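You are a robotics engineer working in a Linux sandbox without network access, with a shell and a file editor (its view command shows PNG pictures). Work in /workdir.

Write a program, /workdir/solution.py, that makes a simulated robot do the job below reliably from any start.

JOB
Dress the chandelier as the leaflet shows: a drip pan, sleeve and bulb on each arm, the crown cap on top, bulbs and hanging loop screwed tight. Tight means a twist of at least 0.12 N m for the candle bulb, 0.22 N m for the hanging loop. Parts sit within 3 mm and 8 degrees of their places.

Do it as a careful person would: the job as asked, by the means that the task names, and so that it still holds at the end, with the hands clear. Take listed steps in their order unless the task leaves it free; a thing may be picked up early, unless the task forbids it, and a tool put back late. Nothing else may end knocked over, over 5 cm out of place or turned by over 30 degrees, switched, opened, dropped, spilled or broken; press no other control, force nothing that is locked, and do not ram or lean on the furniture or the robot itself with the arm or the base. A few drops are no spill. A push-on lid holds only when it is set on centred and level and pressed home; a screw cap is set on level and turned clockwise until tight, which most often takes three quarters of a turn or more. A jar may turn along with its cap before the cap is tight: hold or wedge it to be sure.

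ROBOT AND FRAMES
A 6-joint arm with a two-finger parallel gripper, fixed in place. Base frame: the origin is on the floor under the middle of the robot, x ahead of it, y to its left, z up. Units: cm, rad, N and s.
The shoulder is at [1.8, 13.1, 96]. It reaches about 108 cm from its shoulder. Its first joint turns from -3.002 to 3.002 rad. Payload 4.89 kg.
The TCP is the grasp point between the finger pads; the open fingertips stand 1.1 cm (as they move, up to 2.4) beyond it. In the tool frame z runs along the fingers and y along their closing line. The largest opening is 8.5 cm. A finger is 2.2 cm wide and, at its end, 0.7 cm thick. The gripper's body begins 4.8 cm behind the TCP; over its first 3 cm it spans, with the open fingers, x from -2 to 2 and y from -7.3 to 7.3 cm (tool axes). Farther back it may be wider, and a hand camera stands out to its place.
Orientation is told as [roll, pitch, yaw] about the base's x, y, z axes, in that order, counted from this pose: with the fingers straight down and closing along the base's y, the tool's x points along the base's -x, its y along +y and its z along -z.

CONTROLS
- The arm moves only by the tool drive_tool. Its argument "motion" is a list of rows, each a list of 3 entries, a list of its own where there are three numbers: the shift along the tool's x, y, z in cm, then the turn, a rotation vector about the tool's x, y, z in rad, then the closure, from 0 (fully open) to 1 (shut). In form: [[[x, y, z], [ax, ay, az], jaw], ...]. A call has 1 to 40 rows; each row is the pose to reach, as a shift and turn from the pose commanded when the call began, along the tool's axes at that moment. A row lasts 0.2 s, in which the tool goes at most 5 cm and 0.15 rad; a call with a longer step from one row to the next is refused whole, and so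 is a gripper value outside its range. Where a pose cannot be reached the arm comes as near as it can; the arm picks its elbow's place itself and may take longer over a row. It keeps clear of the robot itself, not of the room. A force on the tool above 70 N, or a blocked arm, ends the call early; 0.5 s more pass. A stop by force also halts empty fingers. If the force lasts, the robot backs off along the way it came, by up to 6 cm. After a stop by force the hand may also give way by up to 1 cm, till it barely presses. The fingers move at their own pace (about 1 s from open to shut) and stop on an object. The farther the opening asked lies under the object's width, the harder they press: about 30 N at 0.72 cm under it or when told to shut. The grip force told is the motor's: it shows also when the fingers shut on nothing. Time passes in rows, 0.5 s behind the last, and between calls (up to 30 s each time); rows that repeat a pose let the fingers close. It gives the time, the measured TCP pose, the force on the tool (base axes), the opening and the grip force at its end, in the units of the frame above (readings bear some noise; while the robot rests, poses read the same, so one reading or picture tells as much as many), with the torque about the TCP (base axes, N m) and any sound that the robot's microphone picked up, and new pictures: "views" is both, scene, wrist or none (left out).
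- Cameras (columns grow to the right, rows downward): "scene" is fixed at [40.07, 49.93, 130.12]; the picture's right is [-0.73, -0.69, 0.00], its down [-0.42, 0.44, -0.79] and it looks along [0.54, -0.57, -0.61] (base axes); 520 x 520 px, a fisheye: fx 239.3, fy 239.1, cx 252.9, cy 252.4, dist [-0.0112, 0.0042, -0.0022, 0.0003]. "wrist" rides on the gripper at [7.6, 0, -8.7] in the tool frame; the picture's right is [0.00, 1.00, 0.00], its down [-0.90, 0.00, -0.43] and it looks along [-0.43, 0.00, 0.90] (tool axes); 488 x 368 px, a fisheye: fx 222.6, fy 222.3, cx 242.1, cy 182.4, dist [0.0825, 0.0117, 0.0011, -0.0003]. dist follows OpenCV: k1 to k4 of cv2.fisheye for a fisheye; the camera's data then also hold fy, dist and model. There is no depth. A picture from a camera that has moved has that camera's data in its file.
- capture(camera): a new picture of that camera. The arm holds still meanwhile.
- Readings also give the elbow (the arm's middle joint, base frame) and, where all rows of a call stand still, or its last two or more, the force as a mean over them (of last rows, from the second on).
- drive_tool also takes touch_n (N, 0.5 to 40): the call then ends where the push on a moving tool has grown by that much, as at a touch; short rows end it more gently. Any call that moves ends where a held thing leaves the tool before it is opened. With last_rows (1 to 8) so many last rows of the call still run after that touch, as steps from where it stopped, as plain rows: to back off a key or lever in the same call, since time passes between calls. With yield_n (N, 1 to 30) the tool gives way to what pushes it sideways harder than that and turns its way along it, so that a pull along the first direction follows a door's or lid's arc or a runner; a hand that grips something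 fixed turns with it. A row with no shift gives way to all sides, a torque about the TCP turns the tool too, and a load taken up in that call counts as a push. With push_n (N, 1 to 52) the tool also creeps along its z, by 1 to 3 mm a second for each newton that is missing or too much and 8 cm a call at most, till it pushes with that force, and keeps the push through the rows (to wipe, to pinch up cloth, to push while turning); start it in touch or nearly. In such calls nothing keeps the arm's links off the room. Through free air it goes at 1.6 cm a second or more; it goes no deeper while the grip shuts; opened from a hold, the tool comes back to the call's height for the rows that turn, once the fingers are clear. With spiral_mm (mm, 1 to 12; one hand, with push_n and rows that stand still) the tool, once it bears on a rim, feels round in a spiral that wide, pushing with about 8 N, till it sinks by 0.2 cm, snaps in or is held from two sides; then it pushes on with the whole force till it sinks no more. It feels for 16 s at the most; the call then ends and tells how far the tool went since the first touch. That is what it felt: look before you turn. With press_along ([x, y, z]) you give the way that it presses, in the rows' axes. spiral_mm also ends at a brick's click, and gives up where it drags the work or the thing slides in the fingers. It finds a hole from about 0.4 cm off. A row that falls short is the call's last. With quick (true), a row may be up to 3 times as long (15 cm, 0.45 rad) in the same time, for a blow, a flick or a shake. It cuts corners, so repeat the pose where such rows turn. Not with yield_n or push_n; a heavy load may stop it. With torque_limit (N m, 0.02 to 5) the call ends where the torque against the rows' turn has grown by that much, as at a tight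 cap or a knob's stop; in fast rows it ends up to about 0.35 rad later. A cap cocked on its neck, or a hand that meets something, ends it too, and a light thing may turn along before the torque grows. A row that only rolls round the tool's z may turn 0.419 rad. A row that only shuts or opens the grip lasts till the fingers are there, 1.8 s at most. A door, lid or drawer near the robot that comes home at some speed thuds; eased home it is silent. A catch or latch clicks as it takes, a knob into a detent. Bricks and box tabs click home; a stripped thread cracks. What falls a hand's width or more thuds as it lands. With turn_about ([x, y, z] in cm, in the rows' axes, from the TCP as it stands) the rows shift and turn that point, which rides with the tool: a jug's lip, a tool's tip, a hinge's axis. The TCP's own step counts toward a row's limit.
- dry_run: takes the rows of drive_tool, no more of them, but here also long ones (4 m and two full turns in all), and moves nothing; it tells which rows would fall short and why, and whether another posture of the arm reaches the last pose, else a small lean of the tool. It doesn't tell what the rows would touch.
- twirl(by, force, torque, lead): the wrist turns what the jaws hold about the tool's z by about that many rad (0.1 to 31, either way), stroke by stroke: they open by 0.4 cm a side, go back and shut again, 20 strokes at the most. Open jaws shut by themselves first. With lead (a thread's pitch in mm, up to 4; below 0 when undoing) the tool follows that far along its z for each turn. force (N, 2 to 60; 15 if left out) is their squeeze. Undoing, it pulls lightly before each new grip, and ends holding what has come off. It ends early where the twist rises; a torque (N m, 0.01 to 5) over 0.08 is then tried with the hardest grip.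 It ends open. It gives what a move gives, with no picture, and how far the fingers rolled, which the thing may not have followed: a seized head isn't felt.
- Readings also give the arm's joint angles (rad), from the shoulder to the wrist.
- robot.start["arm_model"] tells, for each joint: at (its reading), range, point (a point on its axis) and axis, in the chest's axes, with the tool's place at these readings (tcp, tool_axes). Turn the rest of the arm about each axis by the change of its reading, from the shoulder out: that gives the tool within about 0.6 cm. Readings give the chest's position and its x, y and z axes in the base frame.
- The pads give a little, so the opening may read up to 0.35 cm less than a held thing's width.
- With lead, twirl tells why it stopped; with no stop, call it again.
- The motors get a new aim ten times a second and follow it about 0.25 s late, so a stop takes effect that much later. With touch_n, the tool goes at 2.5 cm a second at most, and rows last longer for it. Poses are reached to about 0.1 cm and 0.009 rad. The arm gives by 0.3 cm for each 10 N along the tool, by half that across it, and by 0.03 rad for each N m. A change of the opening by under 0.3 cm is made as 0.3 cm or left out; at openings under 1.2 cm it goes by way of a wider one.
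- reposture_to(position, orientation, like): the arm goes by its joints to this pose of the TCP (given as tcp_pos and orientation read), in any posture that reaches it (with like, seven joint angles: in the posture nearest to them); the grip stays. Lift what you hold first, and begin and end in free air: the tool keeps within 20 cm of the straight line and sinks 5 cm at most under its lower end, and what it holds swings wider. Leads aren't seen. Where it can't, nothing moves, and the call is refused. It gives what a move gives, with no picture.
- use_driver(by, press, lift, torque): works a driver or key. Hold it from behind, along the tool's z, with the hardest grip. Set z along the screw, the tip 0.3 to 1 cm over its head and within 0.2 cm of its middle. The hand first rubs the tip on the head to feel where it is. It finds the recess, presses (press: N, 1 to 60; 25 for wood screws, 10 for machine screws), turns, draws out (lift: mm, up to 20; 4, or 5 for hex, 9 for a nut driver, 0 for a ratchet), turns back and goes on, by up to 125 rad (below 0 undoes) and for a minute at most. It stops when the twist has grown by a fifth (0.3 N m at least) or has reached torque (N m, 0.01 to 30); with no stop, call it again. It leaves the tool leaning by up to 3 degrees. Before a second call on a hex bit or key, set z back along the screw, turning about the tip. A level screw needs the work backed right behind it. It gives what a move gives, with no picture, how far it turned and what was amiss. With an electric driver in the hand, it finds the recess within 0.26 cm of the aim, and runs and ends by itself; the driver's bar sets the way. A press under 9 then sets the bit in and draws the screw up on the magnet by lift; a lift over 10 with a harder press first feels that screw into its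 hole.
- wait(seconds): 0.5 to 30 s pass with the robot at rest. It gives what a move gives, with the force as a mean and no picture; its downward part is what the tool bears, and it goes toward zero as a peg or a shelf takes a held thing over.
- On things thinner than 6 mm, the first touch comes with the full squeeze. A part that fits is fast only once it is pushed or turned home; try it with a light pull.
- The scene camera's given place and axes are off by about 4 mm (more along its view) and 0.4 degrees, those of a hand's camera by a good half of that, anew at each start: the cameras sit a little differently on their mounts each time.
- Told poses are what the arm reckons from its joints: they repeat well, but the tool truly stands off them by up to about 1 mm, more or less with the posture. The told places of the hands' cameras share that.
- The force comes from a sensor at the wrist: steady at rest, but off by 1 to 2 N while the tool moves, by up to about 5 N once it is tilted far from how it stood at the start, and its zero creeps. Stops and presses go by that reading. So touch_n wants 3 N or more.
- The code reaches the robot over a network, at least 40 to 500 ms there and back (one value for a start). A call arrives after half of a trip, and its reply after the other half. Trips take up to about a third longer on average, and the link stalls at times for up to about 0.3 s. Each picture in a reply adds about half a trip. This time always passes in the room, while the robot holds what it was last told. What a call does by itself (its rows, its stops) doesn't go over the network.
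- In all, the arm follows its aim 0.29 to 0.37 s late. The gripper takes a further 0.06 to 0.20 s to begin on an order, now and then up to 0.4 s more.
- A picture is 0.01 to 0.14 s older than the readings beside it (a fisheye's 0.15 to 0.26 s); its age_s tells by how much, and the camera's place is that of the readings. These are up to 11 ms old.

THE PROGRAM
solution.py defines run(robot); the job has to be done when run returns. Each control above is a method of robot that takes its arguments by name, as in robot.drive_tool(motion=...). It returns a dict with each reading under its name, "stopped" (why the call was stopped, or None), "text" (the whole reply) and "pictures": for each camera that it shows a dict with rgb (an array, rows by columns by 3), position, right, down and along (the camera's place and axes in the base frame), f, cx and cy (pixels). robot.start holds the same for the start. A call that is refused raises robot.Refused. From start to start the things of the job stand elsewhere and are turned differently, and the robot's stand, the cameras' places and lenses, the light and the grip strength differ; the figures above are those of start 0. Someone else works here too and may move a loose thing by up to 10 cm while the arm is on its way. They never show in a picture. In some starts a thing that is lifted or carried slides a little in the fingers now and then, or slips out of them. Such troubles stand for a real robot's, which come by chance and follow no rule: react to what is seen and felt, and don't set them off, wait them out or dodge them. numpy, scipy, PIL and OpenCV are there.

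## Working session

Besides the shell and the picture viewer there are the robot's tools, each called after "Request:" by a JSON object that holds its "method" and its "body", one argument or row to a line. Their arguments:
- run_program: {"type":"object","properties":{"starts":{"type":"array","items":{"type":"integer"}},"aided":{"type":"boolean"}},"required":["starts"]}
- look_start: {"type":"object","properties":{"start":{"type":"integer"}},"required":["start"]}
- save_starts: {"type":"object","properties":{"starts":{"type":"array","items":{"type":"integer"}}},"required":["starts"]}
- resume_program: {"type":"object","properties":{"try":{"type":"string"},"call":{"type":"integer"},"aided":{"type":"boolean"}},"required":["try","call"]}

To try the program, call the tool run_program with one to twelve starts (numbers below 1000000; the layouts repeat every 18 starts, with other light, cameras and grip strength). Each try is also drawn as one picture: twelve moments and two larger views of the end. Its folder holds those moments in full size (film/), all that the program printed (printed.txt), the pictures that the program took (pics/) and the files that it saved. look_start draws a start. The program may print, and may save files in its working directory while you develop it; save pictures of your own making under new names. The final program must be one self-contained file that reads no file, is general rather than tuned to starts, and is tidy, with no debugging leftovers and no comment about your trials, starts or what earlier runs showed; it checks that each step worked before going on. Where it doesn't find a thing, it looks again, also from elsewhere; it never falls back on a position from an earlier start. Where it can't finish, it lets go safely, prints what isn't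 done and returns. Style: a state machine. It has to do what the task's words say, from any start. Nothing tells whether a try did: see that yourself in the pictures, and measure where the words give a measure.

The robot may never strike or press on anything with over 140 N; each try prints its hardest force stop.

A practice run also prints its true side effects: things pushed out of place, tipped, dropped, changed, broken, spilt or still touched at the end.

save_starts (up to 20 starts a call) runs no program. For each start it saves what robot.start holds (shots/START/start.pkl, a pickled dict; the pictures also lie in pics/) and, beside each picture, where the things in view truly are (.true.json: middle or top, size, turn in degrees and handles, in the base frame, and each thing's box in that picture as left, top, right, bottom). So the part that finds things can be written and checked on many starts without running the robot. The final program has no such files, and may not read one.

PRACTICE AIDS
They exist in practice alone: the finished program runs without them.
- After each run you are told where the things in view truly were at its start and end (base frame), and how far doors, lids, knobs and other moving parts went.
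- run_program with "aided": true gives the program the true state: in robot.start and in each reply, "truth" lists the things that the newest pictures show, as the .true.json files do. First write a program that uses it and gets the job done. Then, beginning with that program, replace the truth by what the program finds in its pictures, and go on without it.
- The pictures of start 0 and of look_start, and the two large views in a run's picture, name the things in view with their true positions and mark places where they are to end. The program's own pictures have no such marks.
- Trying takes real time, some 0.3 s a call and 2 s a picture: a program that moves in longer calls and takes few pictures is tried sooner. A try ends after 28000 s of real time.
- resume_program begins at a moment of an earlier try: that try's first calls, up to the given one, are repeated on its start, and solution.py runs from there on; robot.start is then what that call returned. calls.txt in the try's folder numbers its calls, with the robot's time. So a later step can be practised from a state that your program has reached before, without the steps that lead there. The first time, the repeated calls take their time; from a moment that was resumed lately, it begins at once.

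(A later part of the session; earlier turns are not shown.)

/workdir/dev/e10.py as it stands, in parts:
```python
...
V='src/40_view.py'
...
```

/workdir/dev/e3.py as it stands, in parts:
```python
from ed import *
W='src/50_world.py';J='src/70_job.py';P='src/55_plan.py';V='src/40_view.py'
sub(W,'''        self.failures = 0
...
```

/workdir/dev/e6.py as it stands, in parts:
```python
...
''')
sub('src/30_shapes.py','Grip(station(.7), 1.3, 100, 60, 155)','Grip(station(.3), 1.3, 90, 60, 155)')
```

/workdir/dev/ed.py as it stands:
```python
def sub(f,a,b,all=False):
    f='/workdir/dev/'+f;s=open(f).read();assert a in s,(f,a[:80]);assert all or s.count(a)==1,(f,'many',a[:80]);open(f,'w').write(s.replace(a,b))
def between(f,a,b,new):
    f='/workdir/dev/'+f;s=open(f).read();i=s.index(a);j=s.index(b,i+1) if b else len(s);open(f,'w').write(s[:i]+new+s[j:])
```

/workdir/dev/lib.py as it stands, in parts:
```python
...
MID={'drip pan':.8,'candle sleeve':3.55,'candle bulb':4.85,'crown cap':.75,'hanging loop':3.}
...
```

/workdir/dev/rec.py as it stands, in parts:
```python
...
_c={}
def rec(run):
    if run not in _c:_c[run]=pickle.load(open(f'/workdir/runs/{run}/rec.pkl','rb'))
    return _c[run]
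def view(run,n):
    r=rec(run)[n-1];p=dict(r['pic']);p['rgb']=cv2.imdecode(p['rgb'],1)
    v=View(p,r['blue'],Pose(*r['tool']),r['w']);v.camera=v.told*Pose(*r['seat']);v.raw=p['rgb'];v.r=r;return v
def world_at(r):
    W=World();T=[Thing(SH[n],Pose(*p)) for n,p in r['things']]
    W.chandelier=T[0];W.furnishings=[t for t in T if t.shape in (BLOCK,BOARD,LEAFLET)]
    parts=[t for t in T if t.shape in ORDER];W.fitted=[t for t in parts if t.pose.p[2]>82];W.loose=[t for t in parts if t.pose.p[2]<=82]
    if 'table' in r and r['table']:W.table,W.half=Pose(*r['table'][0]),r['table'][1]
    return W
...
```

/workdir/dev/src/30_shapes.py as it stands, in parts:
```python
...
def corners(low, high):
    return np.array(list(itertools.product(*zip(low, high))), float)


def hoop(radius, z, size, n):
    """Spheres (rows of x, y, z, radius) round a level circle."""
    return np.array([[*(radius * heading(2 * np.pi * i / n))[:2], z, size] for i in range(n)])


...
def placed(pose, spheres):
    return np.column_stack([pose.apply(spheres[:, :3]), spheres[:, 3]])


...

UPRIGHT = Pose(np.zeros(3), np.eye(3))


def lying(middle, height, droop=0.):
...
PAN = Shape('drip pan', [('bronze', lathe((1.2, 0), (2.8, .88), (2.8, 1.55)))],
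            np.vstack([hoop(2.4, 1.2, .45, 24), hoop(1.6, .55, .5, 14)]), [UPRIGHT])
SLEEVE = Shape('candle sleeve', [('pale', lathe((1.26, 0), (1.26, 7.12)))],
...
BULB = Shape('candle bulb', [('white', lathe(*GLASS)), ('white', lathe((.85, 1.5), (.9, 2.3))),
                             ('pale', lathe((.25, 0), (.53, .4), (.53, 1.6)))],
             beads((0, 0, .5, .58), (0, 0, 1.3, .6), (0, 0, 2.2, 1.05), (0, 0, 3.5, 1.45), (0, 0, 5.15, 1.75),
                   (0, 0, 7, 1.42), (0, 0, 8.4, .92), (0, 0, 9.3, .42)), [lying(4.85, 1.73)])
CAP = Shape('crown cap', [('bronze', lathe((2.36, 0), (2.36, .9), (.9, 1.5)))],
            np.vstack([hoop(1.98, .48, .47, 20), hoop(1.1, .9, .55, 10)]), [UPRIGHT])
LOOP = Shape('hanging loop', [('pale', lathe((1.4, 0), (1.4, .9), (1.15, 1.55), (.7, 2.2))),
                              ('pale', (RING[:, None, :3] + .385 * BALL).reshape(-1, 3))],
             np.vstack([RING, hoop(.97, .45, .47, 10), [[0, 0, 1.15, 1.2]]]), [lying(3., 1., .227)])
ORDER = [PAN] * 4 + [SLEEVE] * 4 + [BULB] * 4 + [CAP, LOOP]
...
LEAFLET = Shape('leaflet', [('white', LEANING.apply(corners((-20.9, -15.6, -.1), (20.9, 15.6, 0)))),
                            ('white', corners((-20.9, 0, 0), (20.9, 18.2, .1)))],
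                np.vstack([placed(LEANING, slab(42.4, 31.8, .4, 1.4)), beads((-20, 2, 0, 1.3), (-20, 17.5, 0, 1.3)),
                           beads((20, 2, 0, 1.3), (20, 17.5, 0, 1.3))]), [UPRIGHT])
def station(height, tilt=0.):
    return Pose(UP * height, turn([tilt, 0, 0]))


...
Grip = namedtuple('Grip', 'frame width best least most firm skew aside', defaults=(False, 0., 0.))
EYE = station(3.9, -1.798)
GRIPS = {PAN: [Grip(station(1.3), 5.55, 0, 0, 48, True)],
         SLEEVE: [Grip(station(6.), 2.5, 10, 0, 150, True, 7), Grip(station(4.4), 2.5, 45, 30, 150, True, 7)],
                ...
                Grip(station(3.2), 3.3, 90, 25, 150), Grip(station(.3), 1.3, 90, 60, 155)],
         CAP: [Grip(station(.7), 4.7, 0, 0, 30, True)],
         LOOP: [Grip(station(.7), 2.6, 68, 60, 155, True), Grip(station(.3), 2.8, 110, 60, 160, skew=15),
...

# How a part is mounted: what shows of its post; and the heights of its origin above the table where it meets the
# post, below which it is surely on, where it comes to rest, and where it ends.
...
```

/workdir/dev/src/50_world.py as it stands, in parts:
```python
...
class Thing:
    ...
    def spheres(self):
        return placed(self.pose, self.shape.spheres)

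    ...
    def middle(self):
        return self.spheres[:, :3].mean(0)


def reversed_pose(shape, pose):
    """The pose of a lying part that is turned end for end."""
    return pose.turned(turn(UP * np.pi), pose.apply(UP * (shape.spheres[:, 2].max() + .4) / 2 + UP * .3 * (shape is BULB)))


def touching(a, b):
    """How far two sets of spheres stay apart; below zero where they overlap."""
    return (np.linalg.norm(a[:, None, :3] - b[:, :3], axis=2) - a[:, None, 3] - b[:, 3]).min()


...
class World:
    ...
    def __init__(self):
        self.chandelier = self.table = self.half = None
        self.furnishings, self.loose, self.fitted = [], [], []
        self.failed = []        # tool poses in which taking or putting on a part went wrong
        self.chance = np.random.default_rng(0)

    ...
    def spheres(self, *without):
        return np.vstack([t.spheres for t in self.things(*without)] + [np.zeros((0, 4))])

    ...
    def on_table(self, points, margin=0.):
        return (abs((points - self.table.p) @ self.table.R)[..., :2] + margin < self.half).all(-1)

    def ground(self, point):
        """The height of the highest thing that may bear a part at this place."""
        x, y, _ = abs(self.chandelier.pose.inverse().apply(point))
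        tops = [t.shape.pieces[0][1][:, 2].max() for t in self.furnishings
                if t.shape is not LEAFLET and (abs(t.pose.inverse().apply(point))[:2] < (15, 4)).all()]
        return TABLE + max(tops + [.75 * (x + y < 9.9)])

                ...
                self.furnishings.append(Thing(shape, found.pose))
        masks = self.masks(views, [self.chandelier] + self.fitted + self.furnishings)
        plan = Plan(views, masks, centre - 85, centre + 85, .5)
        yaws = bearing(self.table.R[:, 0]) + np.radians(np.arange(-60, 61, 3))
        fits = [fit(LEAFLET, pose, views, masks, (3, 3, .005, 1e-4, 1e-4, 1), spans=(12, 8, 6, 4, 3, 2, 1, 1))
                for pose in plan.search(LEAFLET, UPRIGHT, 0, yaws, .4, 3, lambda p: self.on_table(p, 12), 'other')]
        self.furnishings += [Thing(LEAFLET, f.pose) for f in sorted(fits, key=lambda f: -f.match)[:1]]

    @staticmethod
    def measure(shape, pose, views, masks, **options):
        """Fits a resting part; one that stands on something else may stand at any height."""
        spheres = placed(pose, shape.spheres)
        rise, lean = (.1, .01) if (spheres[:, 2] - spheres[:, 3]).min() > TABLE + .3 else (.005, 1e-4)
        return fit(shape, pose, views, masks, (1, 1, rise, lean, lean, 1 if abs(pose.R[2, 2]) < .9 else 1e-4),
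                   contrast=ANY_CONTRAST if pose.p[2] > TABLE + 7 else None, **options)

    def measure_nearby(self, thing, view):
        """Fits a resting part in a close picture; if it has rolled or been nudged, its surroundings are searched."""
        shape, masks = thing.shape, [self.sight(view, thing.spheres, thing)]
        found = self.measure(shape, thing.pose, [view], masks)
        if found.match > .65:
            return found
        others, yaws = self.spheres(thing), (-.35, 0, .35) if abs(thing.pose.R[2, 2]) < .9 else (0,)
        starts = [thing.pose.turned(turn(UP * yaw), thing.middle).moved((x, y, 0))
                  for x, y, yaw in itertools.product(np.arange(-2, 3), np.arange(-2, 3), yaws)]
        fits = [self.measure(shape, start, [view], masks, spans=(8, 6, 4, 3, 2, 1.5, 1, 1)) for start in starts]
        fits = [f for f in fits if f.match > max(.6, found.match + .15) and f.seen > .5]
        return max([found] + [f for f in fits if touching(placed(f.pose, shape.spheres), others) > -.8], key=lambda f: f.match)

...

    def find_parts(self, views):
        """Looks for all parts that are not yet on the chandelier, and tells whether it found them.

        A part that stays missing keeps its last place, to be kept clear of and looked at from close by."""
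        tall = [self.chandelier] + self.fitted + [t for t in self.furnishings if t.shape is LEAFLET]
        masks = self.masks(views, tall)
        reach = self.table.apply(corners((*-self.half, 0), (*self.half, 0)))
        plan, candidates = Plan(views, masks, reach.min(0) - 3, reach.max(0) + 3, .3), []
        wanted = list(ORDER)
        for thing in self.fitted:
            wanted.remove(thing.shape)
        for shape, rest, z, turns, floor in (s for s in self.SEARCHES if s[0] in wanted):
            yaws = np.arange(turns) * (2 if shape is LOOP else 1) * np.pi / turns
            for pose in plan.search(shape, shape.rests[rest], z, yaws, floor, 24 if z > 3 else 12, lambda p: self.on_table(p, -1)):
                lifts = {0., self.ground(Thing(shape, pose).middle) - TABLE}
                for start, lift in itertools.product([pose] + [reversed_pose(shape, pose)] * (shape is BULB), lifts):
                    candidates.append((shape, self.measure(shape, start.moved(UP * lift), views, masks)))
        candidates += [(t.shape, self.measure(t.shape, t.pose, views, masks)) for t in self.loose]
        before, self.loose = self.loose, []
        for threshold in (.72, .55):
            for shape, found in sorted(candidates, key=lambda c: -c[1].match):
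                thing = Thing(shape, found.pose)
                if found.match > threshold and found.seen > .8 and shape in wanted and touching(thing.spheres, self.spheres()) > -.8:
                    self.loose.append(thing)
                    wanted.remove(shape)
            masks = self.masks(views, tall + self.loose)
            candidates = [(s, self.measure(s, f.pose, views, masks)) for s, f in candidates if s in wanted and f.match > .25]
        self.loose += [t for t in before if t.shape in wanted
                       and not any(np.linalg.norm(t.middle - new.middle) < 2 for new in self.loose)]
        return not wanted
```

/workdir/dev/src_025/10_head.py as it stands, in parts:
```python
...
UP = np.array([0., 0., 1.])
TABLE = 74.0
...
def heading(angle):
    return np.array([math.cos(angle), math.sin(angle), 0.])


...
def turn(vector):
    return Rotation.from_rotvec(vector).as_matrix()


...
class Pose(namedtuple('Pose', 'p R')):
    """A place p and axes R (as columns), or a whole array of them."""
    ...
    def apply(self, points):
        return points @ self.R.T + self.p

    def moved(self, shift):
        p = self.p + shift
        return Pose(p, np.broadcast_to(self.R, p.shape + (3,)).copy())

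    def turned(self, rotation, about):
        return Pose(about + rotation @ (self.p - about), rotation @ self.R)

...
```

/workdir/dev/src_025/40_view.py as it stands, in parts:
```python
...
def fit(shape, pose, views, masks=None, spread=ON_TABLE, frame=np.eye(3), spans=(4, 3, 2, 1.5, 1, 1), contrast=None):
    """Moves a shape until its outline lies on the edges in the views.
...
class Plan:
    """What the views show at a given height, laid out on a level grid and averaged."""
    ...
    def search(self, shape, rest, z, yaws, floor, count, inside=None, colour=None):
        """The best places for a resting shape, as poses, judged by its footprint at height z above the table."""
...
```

```bash
cd /workdir/dev; python3 - <<'E'
from ed import *
f='src/30_shapes.py'
sub(f,"UPRIGHT = Pose(np.zeros(3), np.eye(3))\n","UPRIGHT = Pose(np.zeros(3), np.eye(3))\nUPTURNED = Pose(UP * 1.53, turn([np.pi, 0, 0]))\n")
sub(f,"hoop(1.6, .55, .5, 14)]), [UPRIGHT])","hoop(1.6, .55, .5, 14)]), [UPRIGHT, UPTURNED])")
sub(f,"hoop(1.1, .9, .55, 10)]), [UPRIGHT])","hoop(1.1, .9, .55, 10)]), [UPRIGHT, UPTURNED])")
sub(f,"GRIPS = {PAN: [Grip(station(1.3), 5.55, 0, 0, 48, True)],","GRIPS = {PAN: [Grip(station(1.3), 5.55, 0, 0, 48, True), Grip(station(.35, np.pi), 5.55, 45, 0, 50)],")
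sub(f,"CAP: [Grip(station(.7), 4.7, 0, 0, 30, True)],","CAP: [Grip(station(.7), 4.7, 0, 0, 30, True), Grip(station(.3, np.pi), 4.7, 48, 0, 55)],")
sub(f,"# How a part is mounted:","# An upturned part topples right way up when it is set on edge, tilted by no more than this.\nTOPPLES = {PAN: 1.32, CAP: 1.05}\n\n# How a part is mounted:")
f='src/50_world.py'
sub(f,'''        return self.spheres[:, :3].mean(0)

''','''        return self.spheres[:, :3].mean(0)

    @property
    def lowest(self):
        return (self.spheres[:, 2] - self.spheres[:, 3]).min()

    @property
    def upset(self):
        """It is a pan or the cap, and leans or lies upside down."""
        return self.shape in TOPPLES and self.pose.R[2, 2] < .985

''')
sub(f,'''        spheres = placed(pose, shape.spheres)
        rise, lean = (.1, .01) if (spheres[:, 2] - spheres[:, 3]).min() > TABLE + .3 else (.005, 1e-4)
''','''        rise, lean = (.1, .01) if Thing(shape, pose).lowest > TABLE + .3 else (.005, 1e-4)
''')
sub(f,"    def measure_nearby(self",'''    @staticmethod
    def measure_leaning(shape, pose, views, masks):
        """Fits a part that may have come to rest on something, at any slant."""
        def loosely(start, spans):
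            return fit(shape, start, views, masks, (1, 1, 1, .4, .4, .4), spans=spans)
        middle = Thing(shape, pose).middle
        starts = [pose.turned(turn(slant * heading(i * np.pi / 2)), middle).moved(UP * rise)
                  for slant, rise, i in [(0, .7, 0), (0, 2.6, 0)] + [(.4, 1., i) for i in range(4)]]
        found = loosely(max((loosely(start, (5, 4, 3, 2)) for start in starts), key=lambda f: f.match).pose, (2, 1.5, 1, 1))
        return found._replace(match=found.match - .1 - (Thing(shape, found.pose).lowest < TABLE - .5))

    def measure_nearby(self''')
between(f,"    def find_parts",None,'''    def find_parts(self, views):
        """Looks for all parts that are not yet on the chandelier, and tells whether it found them.

        A part that stays missing keeps its last place, to be kept clear of and looked at from close by."""
        tall = [self.chandelier] + self.fitted + [t for t in self.furnishings if t.shape is LEAFLET]
        masks = self.masks(views, tall)
        reach = self.table.apply(corners((*-self.half, 0), (*self.half, 0)))
        plan, candidates = Plan(views, masks, reach.min(0) - 3, reach.max(0) + 3, .3), []
        before, self.loose, wanted = self.loose, [], list(ORDER)
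        for thing in self.fitted:
            wanted.remove(thing.shape)
        for shape, rest, z, turns, floor in (s for s in self.SEARCHES if s[0] in wanted):
            yaws = np.arange(turns) * (2 if shape is LOOP else 1) * np.pi / turns
            for pose in plan.search(shape, shape.rests[rest], z, yaws, floor, 24 if z > 3 else 12, lambda p: self.on_table(p, -1)):
                starts = [pose] + [reversed_pose(shape, pose)] * (shape is BULB) + [pose * UPTURNED] * (shape in TOPPLES and self.fallen)
                for start, lift in itertools.product(starts, {0., self.ground(Thing(shape, pose).middle) - TABLE}):
                    candidates.append((shape, self.measure(shape, start.moved(UP * lift), views, masks)))
        candidates += [(t.shape, self.measure(t.shape, t.pose, views, masks)) for t in before]

        def vacant(shape, found):
            return shape in wanted and touching(placed(found.pose, shape.spheres), self.spheres()) > -.8
        for threshold in (.72, .55):
            if self.loose or threshold < .7:
                masks = self.masks(views, tall + self.loose)
                candidates = [(s, self.measure(s, f.pose, views, masks)) for s, f in candidates if s in wanted and f.match > .15]
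                doubtful = sorted((c for c in candidates if self.fallen and vacant(*c)), key=lambda c: -c[1].match)[:12]
                candidates += [(s, self.measure_leaning(s, f.pose, views, masks)) for s, f in doubtful]
            for shape, found in sorted(candidates, key=lambda c: -c[1].match):
                if found.match > threshold and found.seen > .8 and vacant(shape, found):
                    self.loose.append(Thing(shape, found.pose))
                    wanted.remove(shape)
        self.loose += [t for t in before if t.shape in wanted
                       and not any(np.linalg.norm(t.middle - new.middle) < 2 for new in self.loose)]
        return not wanted
''')
sub(f,"            if self.loose or threshold < .7:\n","            if threshold < .7:\n")
sub(f,"        self.chance = np","        self.fallen = False     # something has gone wrong, so that parts may lie in odd ways\n        self.chance = np")
E
cat > odd.py <<'E'
from rec import *
def surveys(run):
    R=rec(run);out=[];cur=[]
    for n,r in enumerate(R,1):
        if r['state']=='survey' and (not cur or r['call']-R[cur[-1]-1]['call']<9):cur.append(n)
        else:
            if cur:out.append(cur)
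            cur=[n] if r['state']=='survey' else []
    return out[1:]
def truths(run,ns):
    T=[]
    for n in ns:
        for t in rec(run)[n-1]['truth'] or []:
            if t['name'] in MID and not any(x['name']==t['name'] and np.linalg.norm(np.array(x['centre'])-t['centre'])<1 for x in T):T.append(t)
    return T
def isodd(t):return t['centre'][2]>70 and min(abs(t['tilt']-a) for a in {'candle sleeve':(0,90,180),'candle bulb':(0,90),'hanging loop':(0,103)}.get(t['name'],(0,)))>6
if __name__=='__main__':
  for s in eval(sys.argv[1]):
    run=f'027_start{s}';last=None;k=0
    for ns in surveys(run):
        T=truths(run,ns[:10]);key=sorted((t['name'],*np.round(t['centre'])) for t in T if isodd(t) or t['name']=='drip pan' and 75.2<t['centre'][2]<83)
        if key==last:continue
        last=key;ns=ns[:14];V=[view(run,n) for n in ns];W=world_at(V[0].r);W.fallen=True;t0=time.time();ok=W.find_parts(V);o=f'{s} pic{ns[0]} n{len(ns)} {ok} {time.time()-t0:.0f}s'
        used=[]
        for t in T:
            c=[(np.linalg.norm(x.pose.apply(UP*MID[x.shape.name])-t['centre']),i,x) for i,x in enumerate(W.loose+W.fitted) if x.shape.name==t['name']]
            d,i,x=min(c) if c else (99,0,None);tl=np.degrees(np.arccos(np.clip(x.pose.R[2,2],-1,1))) if x else -1
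            if d<1.5:used.append(x)
            if t['centre'][2]>70 and (isodd(t) or d>.5 or (x.shape in TOPPLES and abs(tl-t['tilt'])>6)):o+=f" | {t['name'].split()[1]} z{t['centre'][2]} t{t['tilt']}: d{d:.1f} t{tl:.0f}"
        o+=''.join(f" | EXTRA {x.shape.name.split()[1]} {x.middle.round(0)}" for x in W.loose if x not in used)
        print(o,flush=True)
    import rec as RR;RR._c.clear()
E
./par.sh odd.py "[69,56,58,57]" "[59,66,54,55]"
```

```text
69 pic17 n10 True 5s | loop z75.3 t90: d0.4 t103
69 pic50 n10 True 8s | pan z75.5 t165: d0.8 t0
69 pic62 n10 True 8s | pan z75.7 t32: d0.2 t29 | pan z75.5 t165: d0.7 t0
69 pic74 n10 True 6s | pan z75.7 t32: d4.4 t0 | pan z74.8 t180: d0.2 t0 | EXTRA pan [ 53. -21.  75.]
69 pic89 n10 True 7s | pan z75.7 t32: d0.2 t32 | pan z74.8 t180: d0.2 t0 | pan z75.5 t24: d9.6 t180 | EXTRA pan [ 53. -21.  75.]
69 pic109 n10 True 7s | pan z75.7 t32: d0.2 t30 | pan z82.4 t180: d0.2 t0 | pan z75.5 t24: d18.4 t0 | EXTRA pan [50. -8. 76.]
69 pic122 n10 True 7s | pan z75.7 t32: d0.2 t29 | pan z74.8 t180: d0.3 t180 | pan z75.5 t24: d19.7 t29 | cap z74.7 t0: d0.2 t180 | EXTRA pan [ 77. -53.  75.]
69 pic134 n14 True 7s | pan z75.5 t25: d0.2 t23 | pan z74.8 t180: d0.5 t171 | pan z75.6 t26: d4.0 t23 | EXTRA pan [ 63. -19.  76.]
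69 pic185 n10 True 5s | pan z75.5 t25: d0.7 t0 | pan z82.4 t180: d0.2 t0 | pan z75.6 t26: d4.1 t0 | EXTRA pan [ 63. -19.  76.]
69 pic198 n14 True 8s | pan z75.5 t24: d0.1 t22 | pan z75.6 t29: d3.9 t22 | EXTRA pan [ 63. -20.  75.]
56 pic27 n14 True 7s | cap z74.7 t0: d0.2 t180
56 pic118 n14 True 7s | pan z74.8 t180: d0.1 t0 | cap z74.7 t0: d0.2 t180
56 pic154 n14 True 6s | cap z74.7 t0: d0.2 t180
56 pic170 n14 True 7s | pan z74.8 t180: d0.2 t180 | cap z74.7 t0: d0.2 t180
56 pic186 n14 True 7s | cap z74.7 t0: d0.2 t180
58 pic26 n13 True 6s
58 pic41 n13 True 8s
58 pic103 n13 True 2s
57 pic22 n12 True 5s
59 pic29 n12 True 6s | pan z91.0 t0: d18.7 t0 | EXTRA pan [50. 25. 75.]
59 pic121 n12 True 7s | pan z74.8 t180: d0.1 t180 | pan z82.4 t180: d0.3 t0 | pan z75.3 t169: d0.5 t0 | cap z74.7 t0: d0.4 t12
59 pic145 n12 True 7s | pan z75.6 t163: d0.4 t154 | pan z82.4 t180: d1.2 t0 | pan z83.5 t179: d0.2 t0 | EXTRA pan [51.  7. 75.]
59 pic159 n12 True 6s | pan z74.8 t180: d0.1 t180 | pan z82.4 t180: d0.8 t5 | pan z83.5 t179: d0.2 t0 | cap z74.7 t0: d0.1 t180
59 pic180 n12 True 6s | pan z85.1 t180: d3.3 t7 | pan z82.4 t180: d0.8 t0 | pan z83.5 t179: d0.2 t0 | cap z74.7 t0: d0.1 t180 | EXTRA pan [54. -2. 82.]
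59 pic194 n12 True 6s | pan z82.4 t180: d0.9 t0 | pan z83.5 t179: d0.2 t0
59 pic208 n12 True 6s | pan z104.8 t9: d30.4 t0 | pan z82.4 t180: d1.2 t0 | pan z83.5 t179: d0.2 t0 | EXTRA pan [58. -7. 75.] | EXTRA pan [58. -7. 75.]
59 pic229 n12 True 6s | pan z82.4 t180: d0.2 t0 | pan z82.4 t180: d0.9 t0 | pan z83.5 t179: d0.2 t0
59 pic250 n12 True 5s | pan z84.4 t180: d1.5 t0 | pan z82.4 t180: d0.9 t1 | pan z83.5 t179: d0.2 t0 | cap z74.7 t0: d0.1 t180
59 pic273 n14 True 5s | pan z82.4 t180: d0.8 t0 | pan z82.4 t180: d0.9 t1 | pan z83.5 t179: d0.2 t0 | cap z74.7 t0: d0.1 t180
59 pic311 n12 True 6s | pan z84.4 t179: d2.0 t0 | pan z82.4 t180: d0.9 t1 | pan z83.5 t179: d0.2 t0 | cap z74.7 t0: d0.1 t180 | EXTRA pan [54. -2. 83.]
59 pic332 n12 True 6s | pan z82.4 t180: d0.2 t0 | pan z82.4 t180: d0.9 t1 | pan z83.5 t179: d0.2 t0 | cap z74.7 t0: d0.1 t180
59 pic356 n12 True 6s | pan z85.1 t179: d2.7 t0 | pan z82.4 t180: d0.9 t1 | pan z83.5 t179: d0.2 t0 | EXTRA pan [54. -2. 83.]
66 pic27 n11 True 7s | pan z76.6 t128: d0.2 t131
66 pic135 n14 True 8s | pan z74.8 t0: d4.6 t180 | pan z76.6 t128: d2.6 t180 | EXTRA pan [ 52. -69.  75.] | EXTRA pan [ 90. -40.  75.]
66 pic170 n14 True 8s | pan z74.8 t180: d0.1 t180 | pan z82.4 t180: d0.1 t1
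66 pic197 n14 True 8s | pan z76.9 t32: d14.2 t1 | pan z82.4 t180: d0.2 t1 | EXTRA pan [ 93. -58.  75.]
54 pic30 n14 True 6s | cap z74.7 t0: d0.2 t180
55 pic29 n13 True 6s | cap z74.7 t0: d0.1 t180
```

```bash
cd /workdir/dev; ls; wc -l src/*.py; cat build.sh
```

```text
a1.py
base.py
build.sh
bundle.py
c1.py
cam.py
drops.py
e1.py
e10.py
e2.py
e3.py
e4.py
e5.py
e6.py
e7.py
e8.py
e9.py
e_survey.py
ed.py
g1.py
h1.py
h2.py
inhand.py
kin.py
lib.py
m.png
m2.png
mis.py
mock0.py
mont.py
n1.py
o1.txt
o2.txt
odd.py
p0.py
p1.py
p2.py
p3.py
p4.py
p5.py
p6.py
p7.py
par.sh
patch.py
patch2.py
probe.py
q1.py
q10.py
q11.py
q2.py
q3.py
q4.py
q5.py
q6.py
q7.py
q8.py
q9.py
rec.py
sc.py
sc2.py
sheet.py
sheet_scene0.png
sheet_scene1.png
sheet_wrist0.png
sheet_wrist1.png
shots.py
slips.py
src
src_021
src_025
st1.py
survey_prog.py
t.py
t1.py
t2.py
t3.py
t4.py
t5.py
t6.py
t7.py
tm.py
truth.py
v1.py
  178 src/10_head.py
   40 src/20_hand.py
  145 src/30_shapes.py
  211 src/40_view.py
  195 src/50_world.py
  358 src/55_plan.py
   73 src/60_arm.py
  406 src/70_job.py
 1606 total
#!/bin/bash
cd /workdir/dev
python3 - "$@" <<'P'
import glob,sys
s='\n\n\n'.join(open(f).read().strip('\n') for f in sorted(glob.glob('src/*.py')))+'\n'
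if len(sys.argv)>1:s+=open('patch.py').read()+f'PATIENCE = {sys.argv[1]}\n'
open('../solution.py','w').write(s);compile(s,'s','exec');print(s.count('\n'),'lines')
P
```

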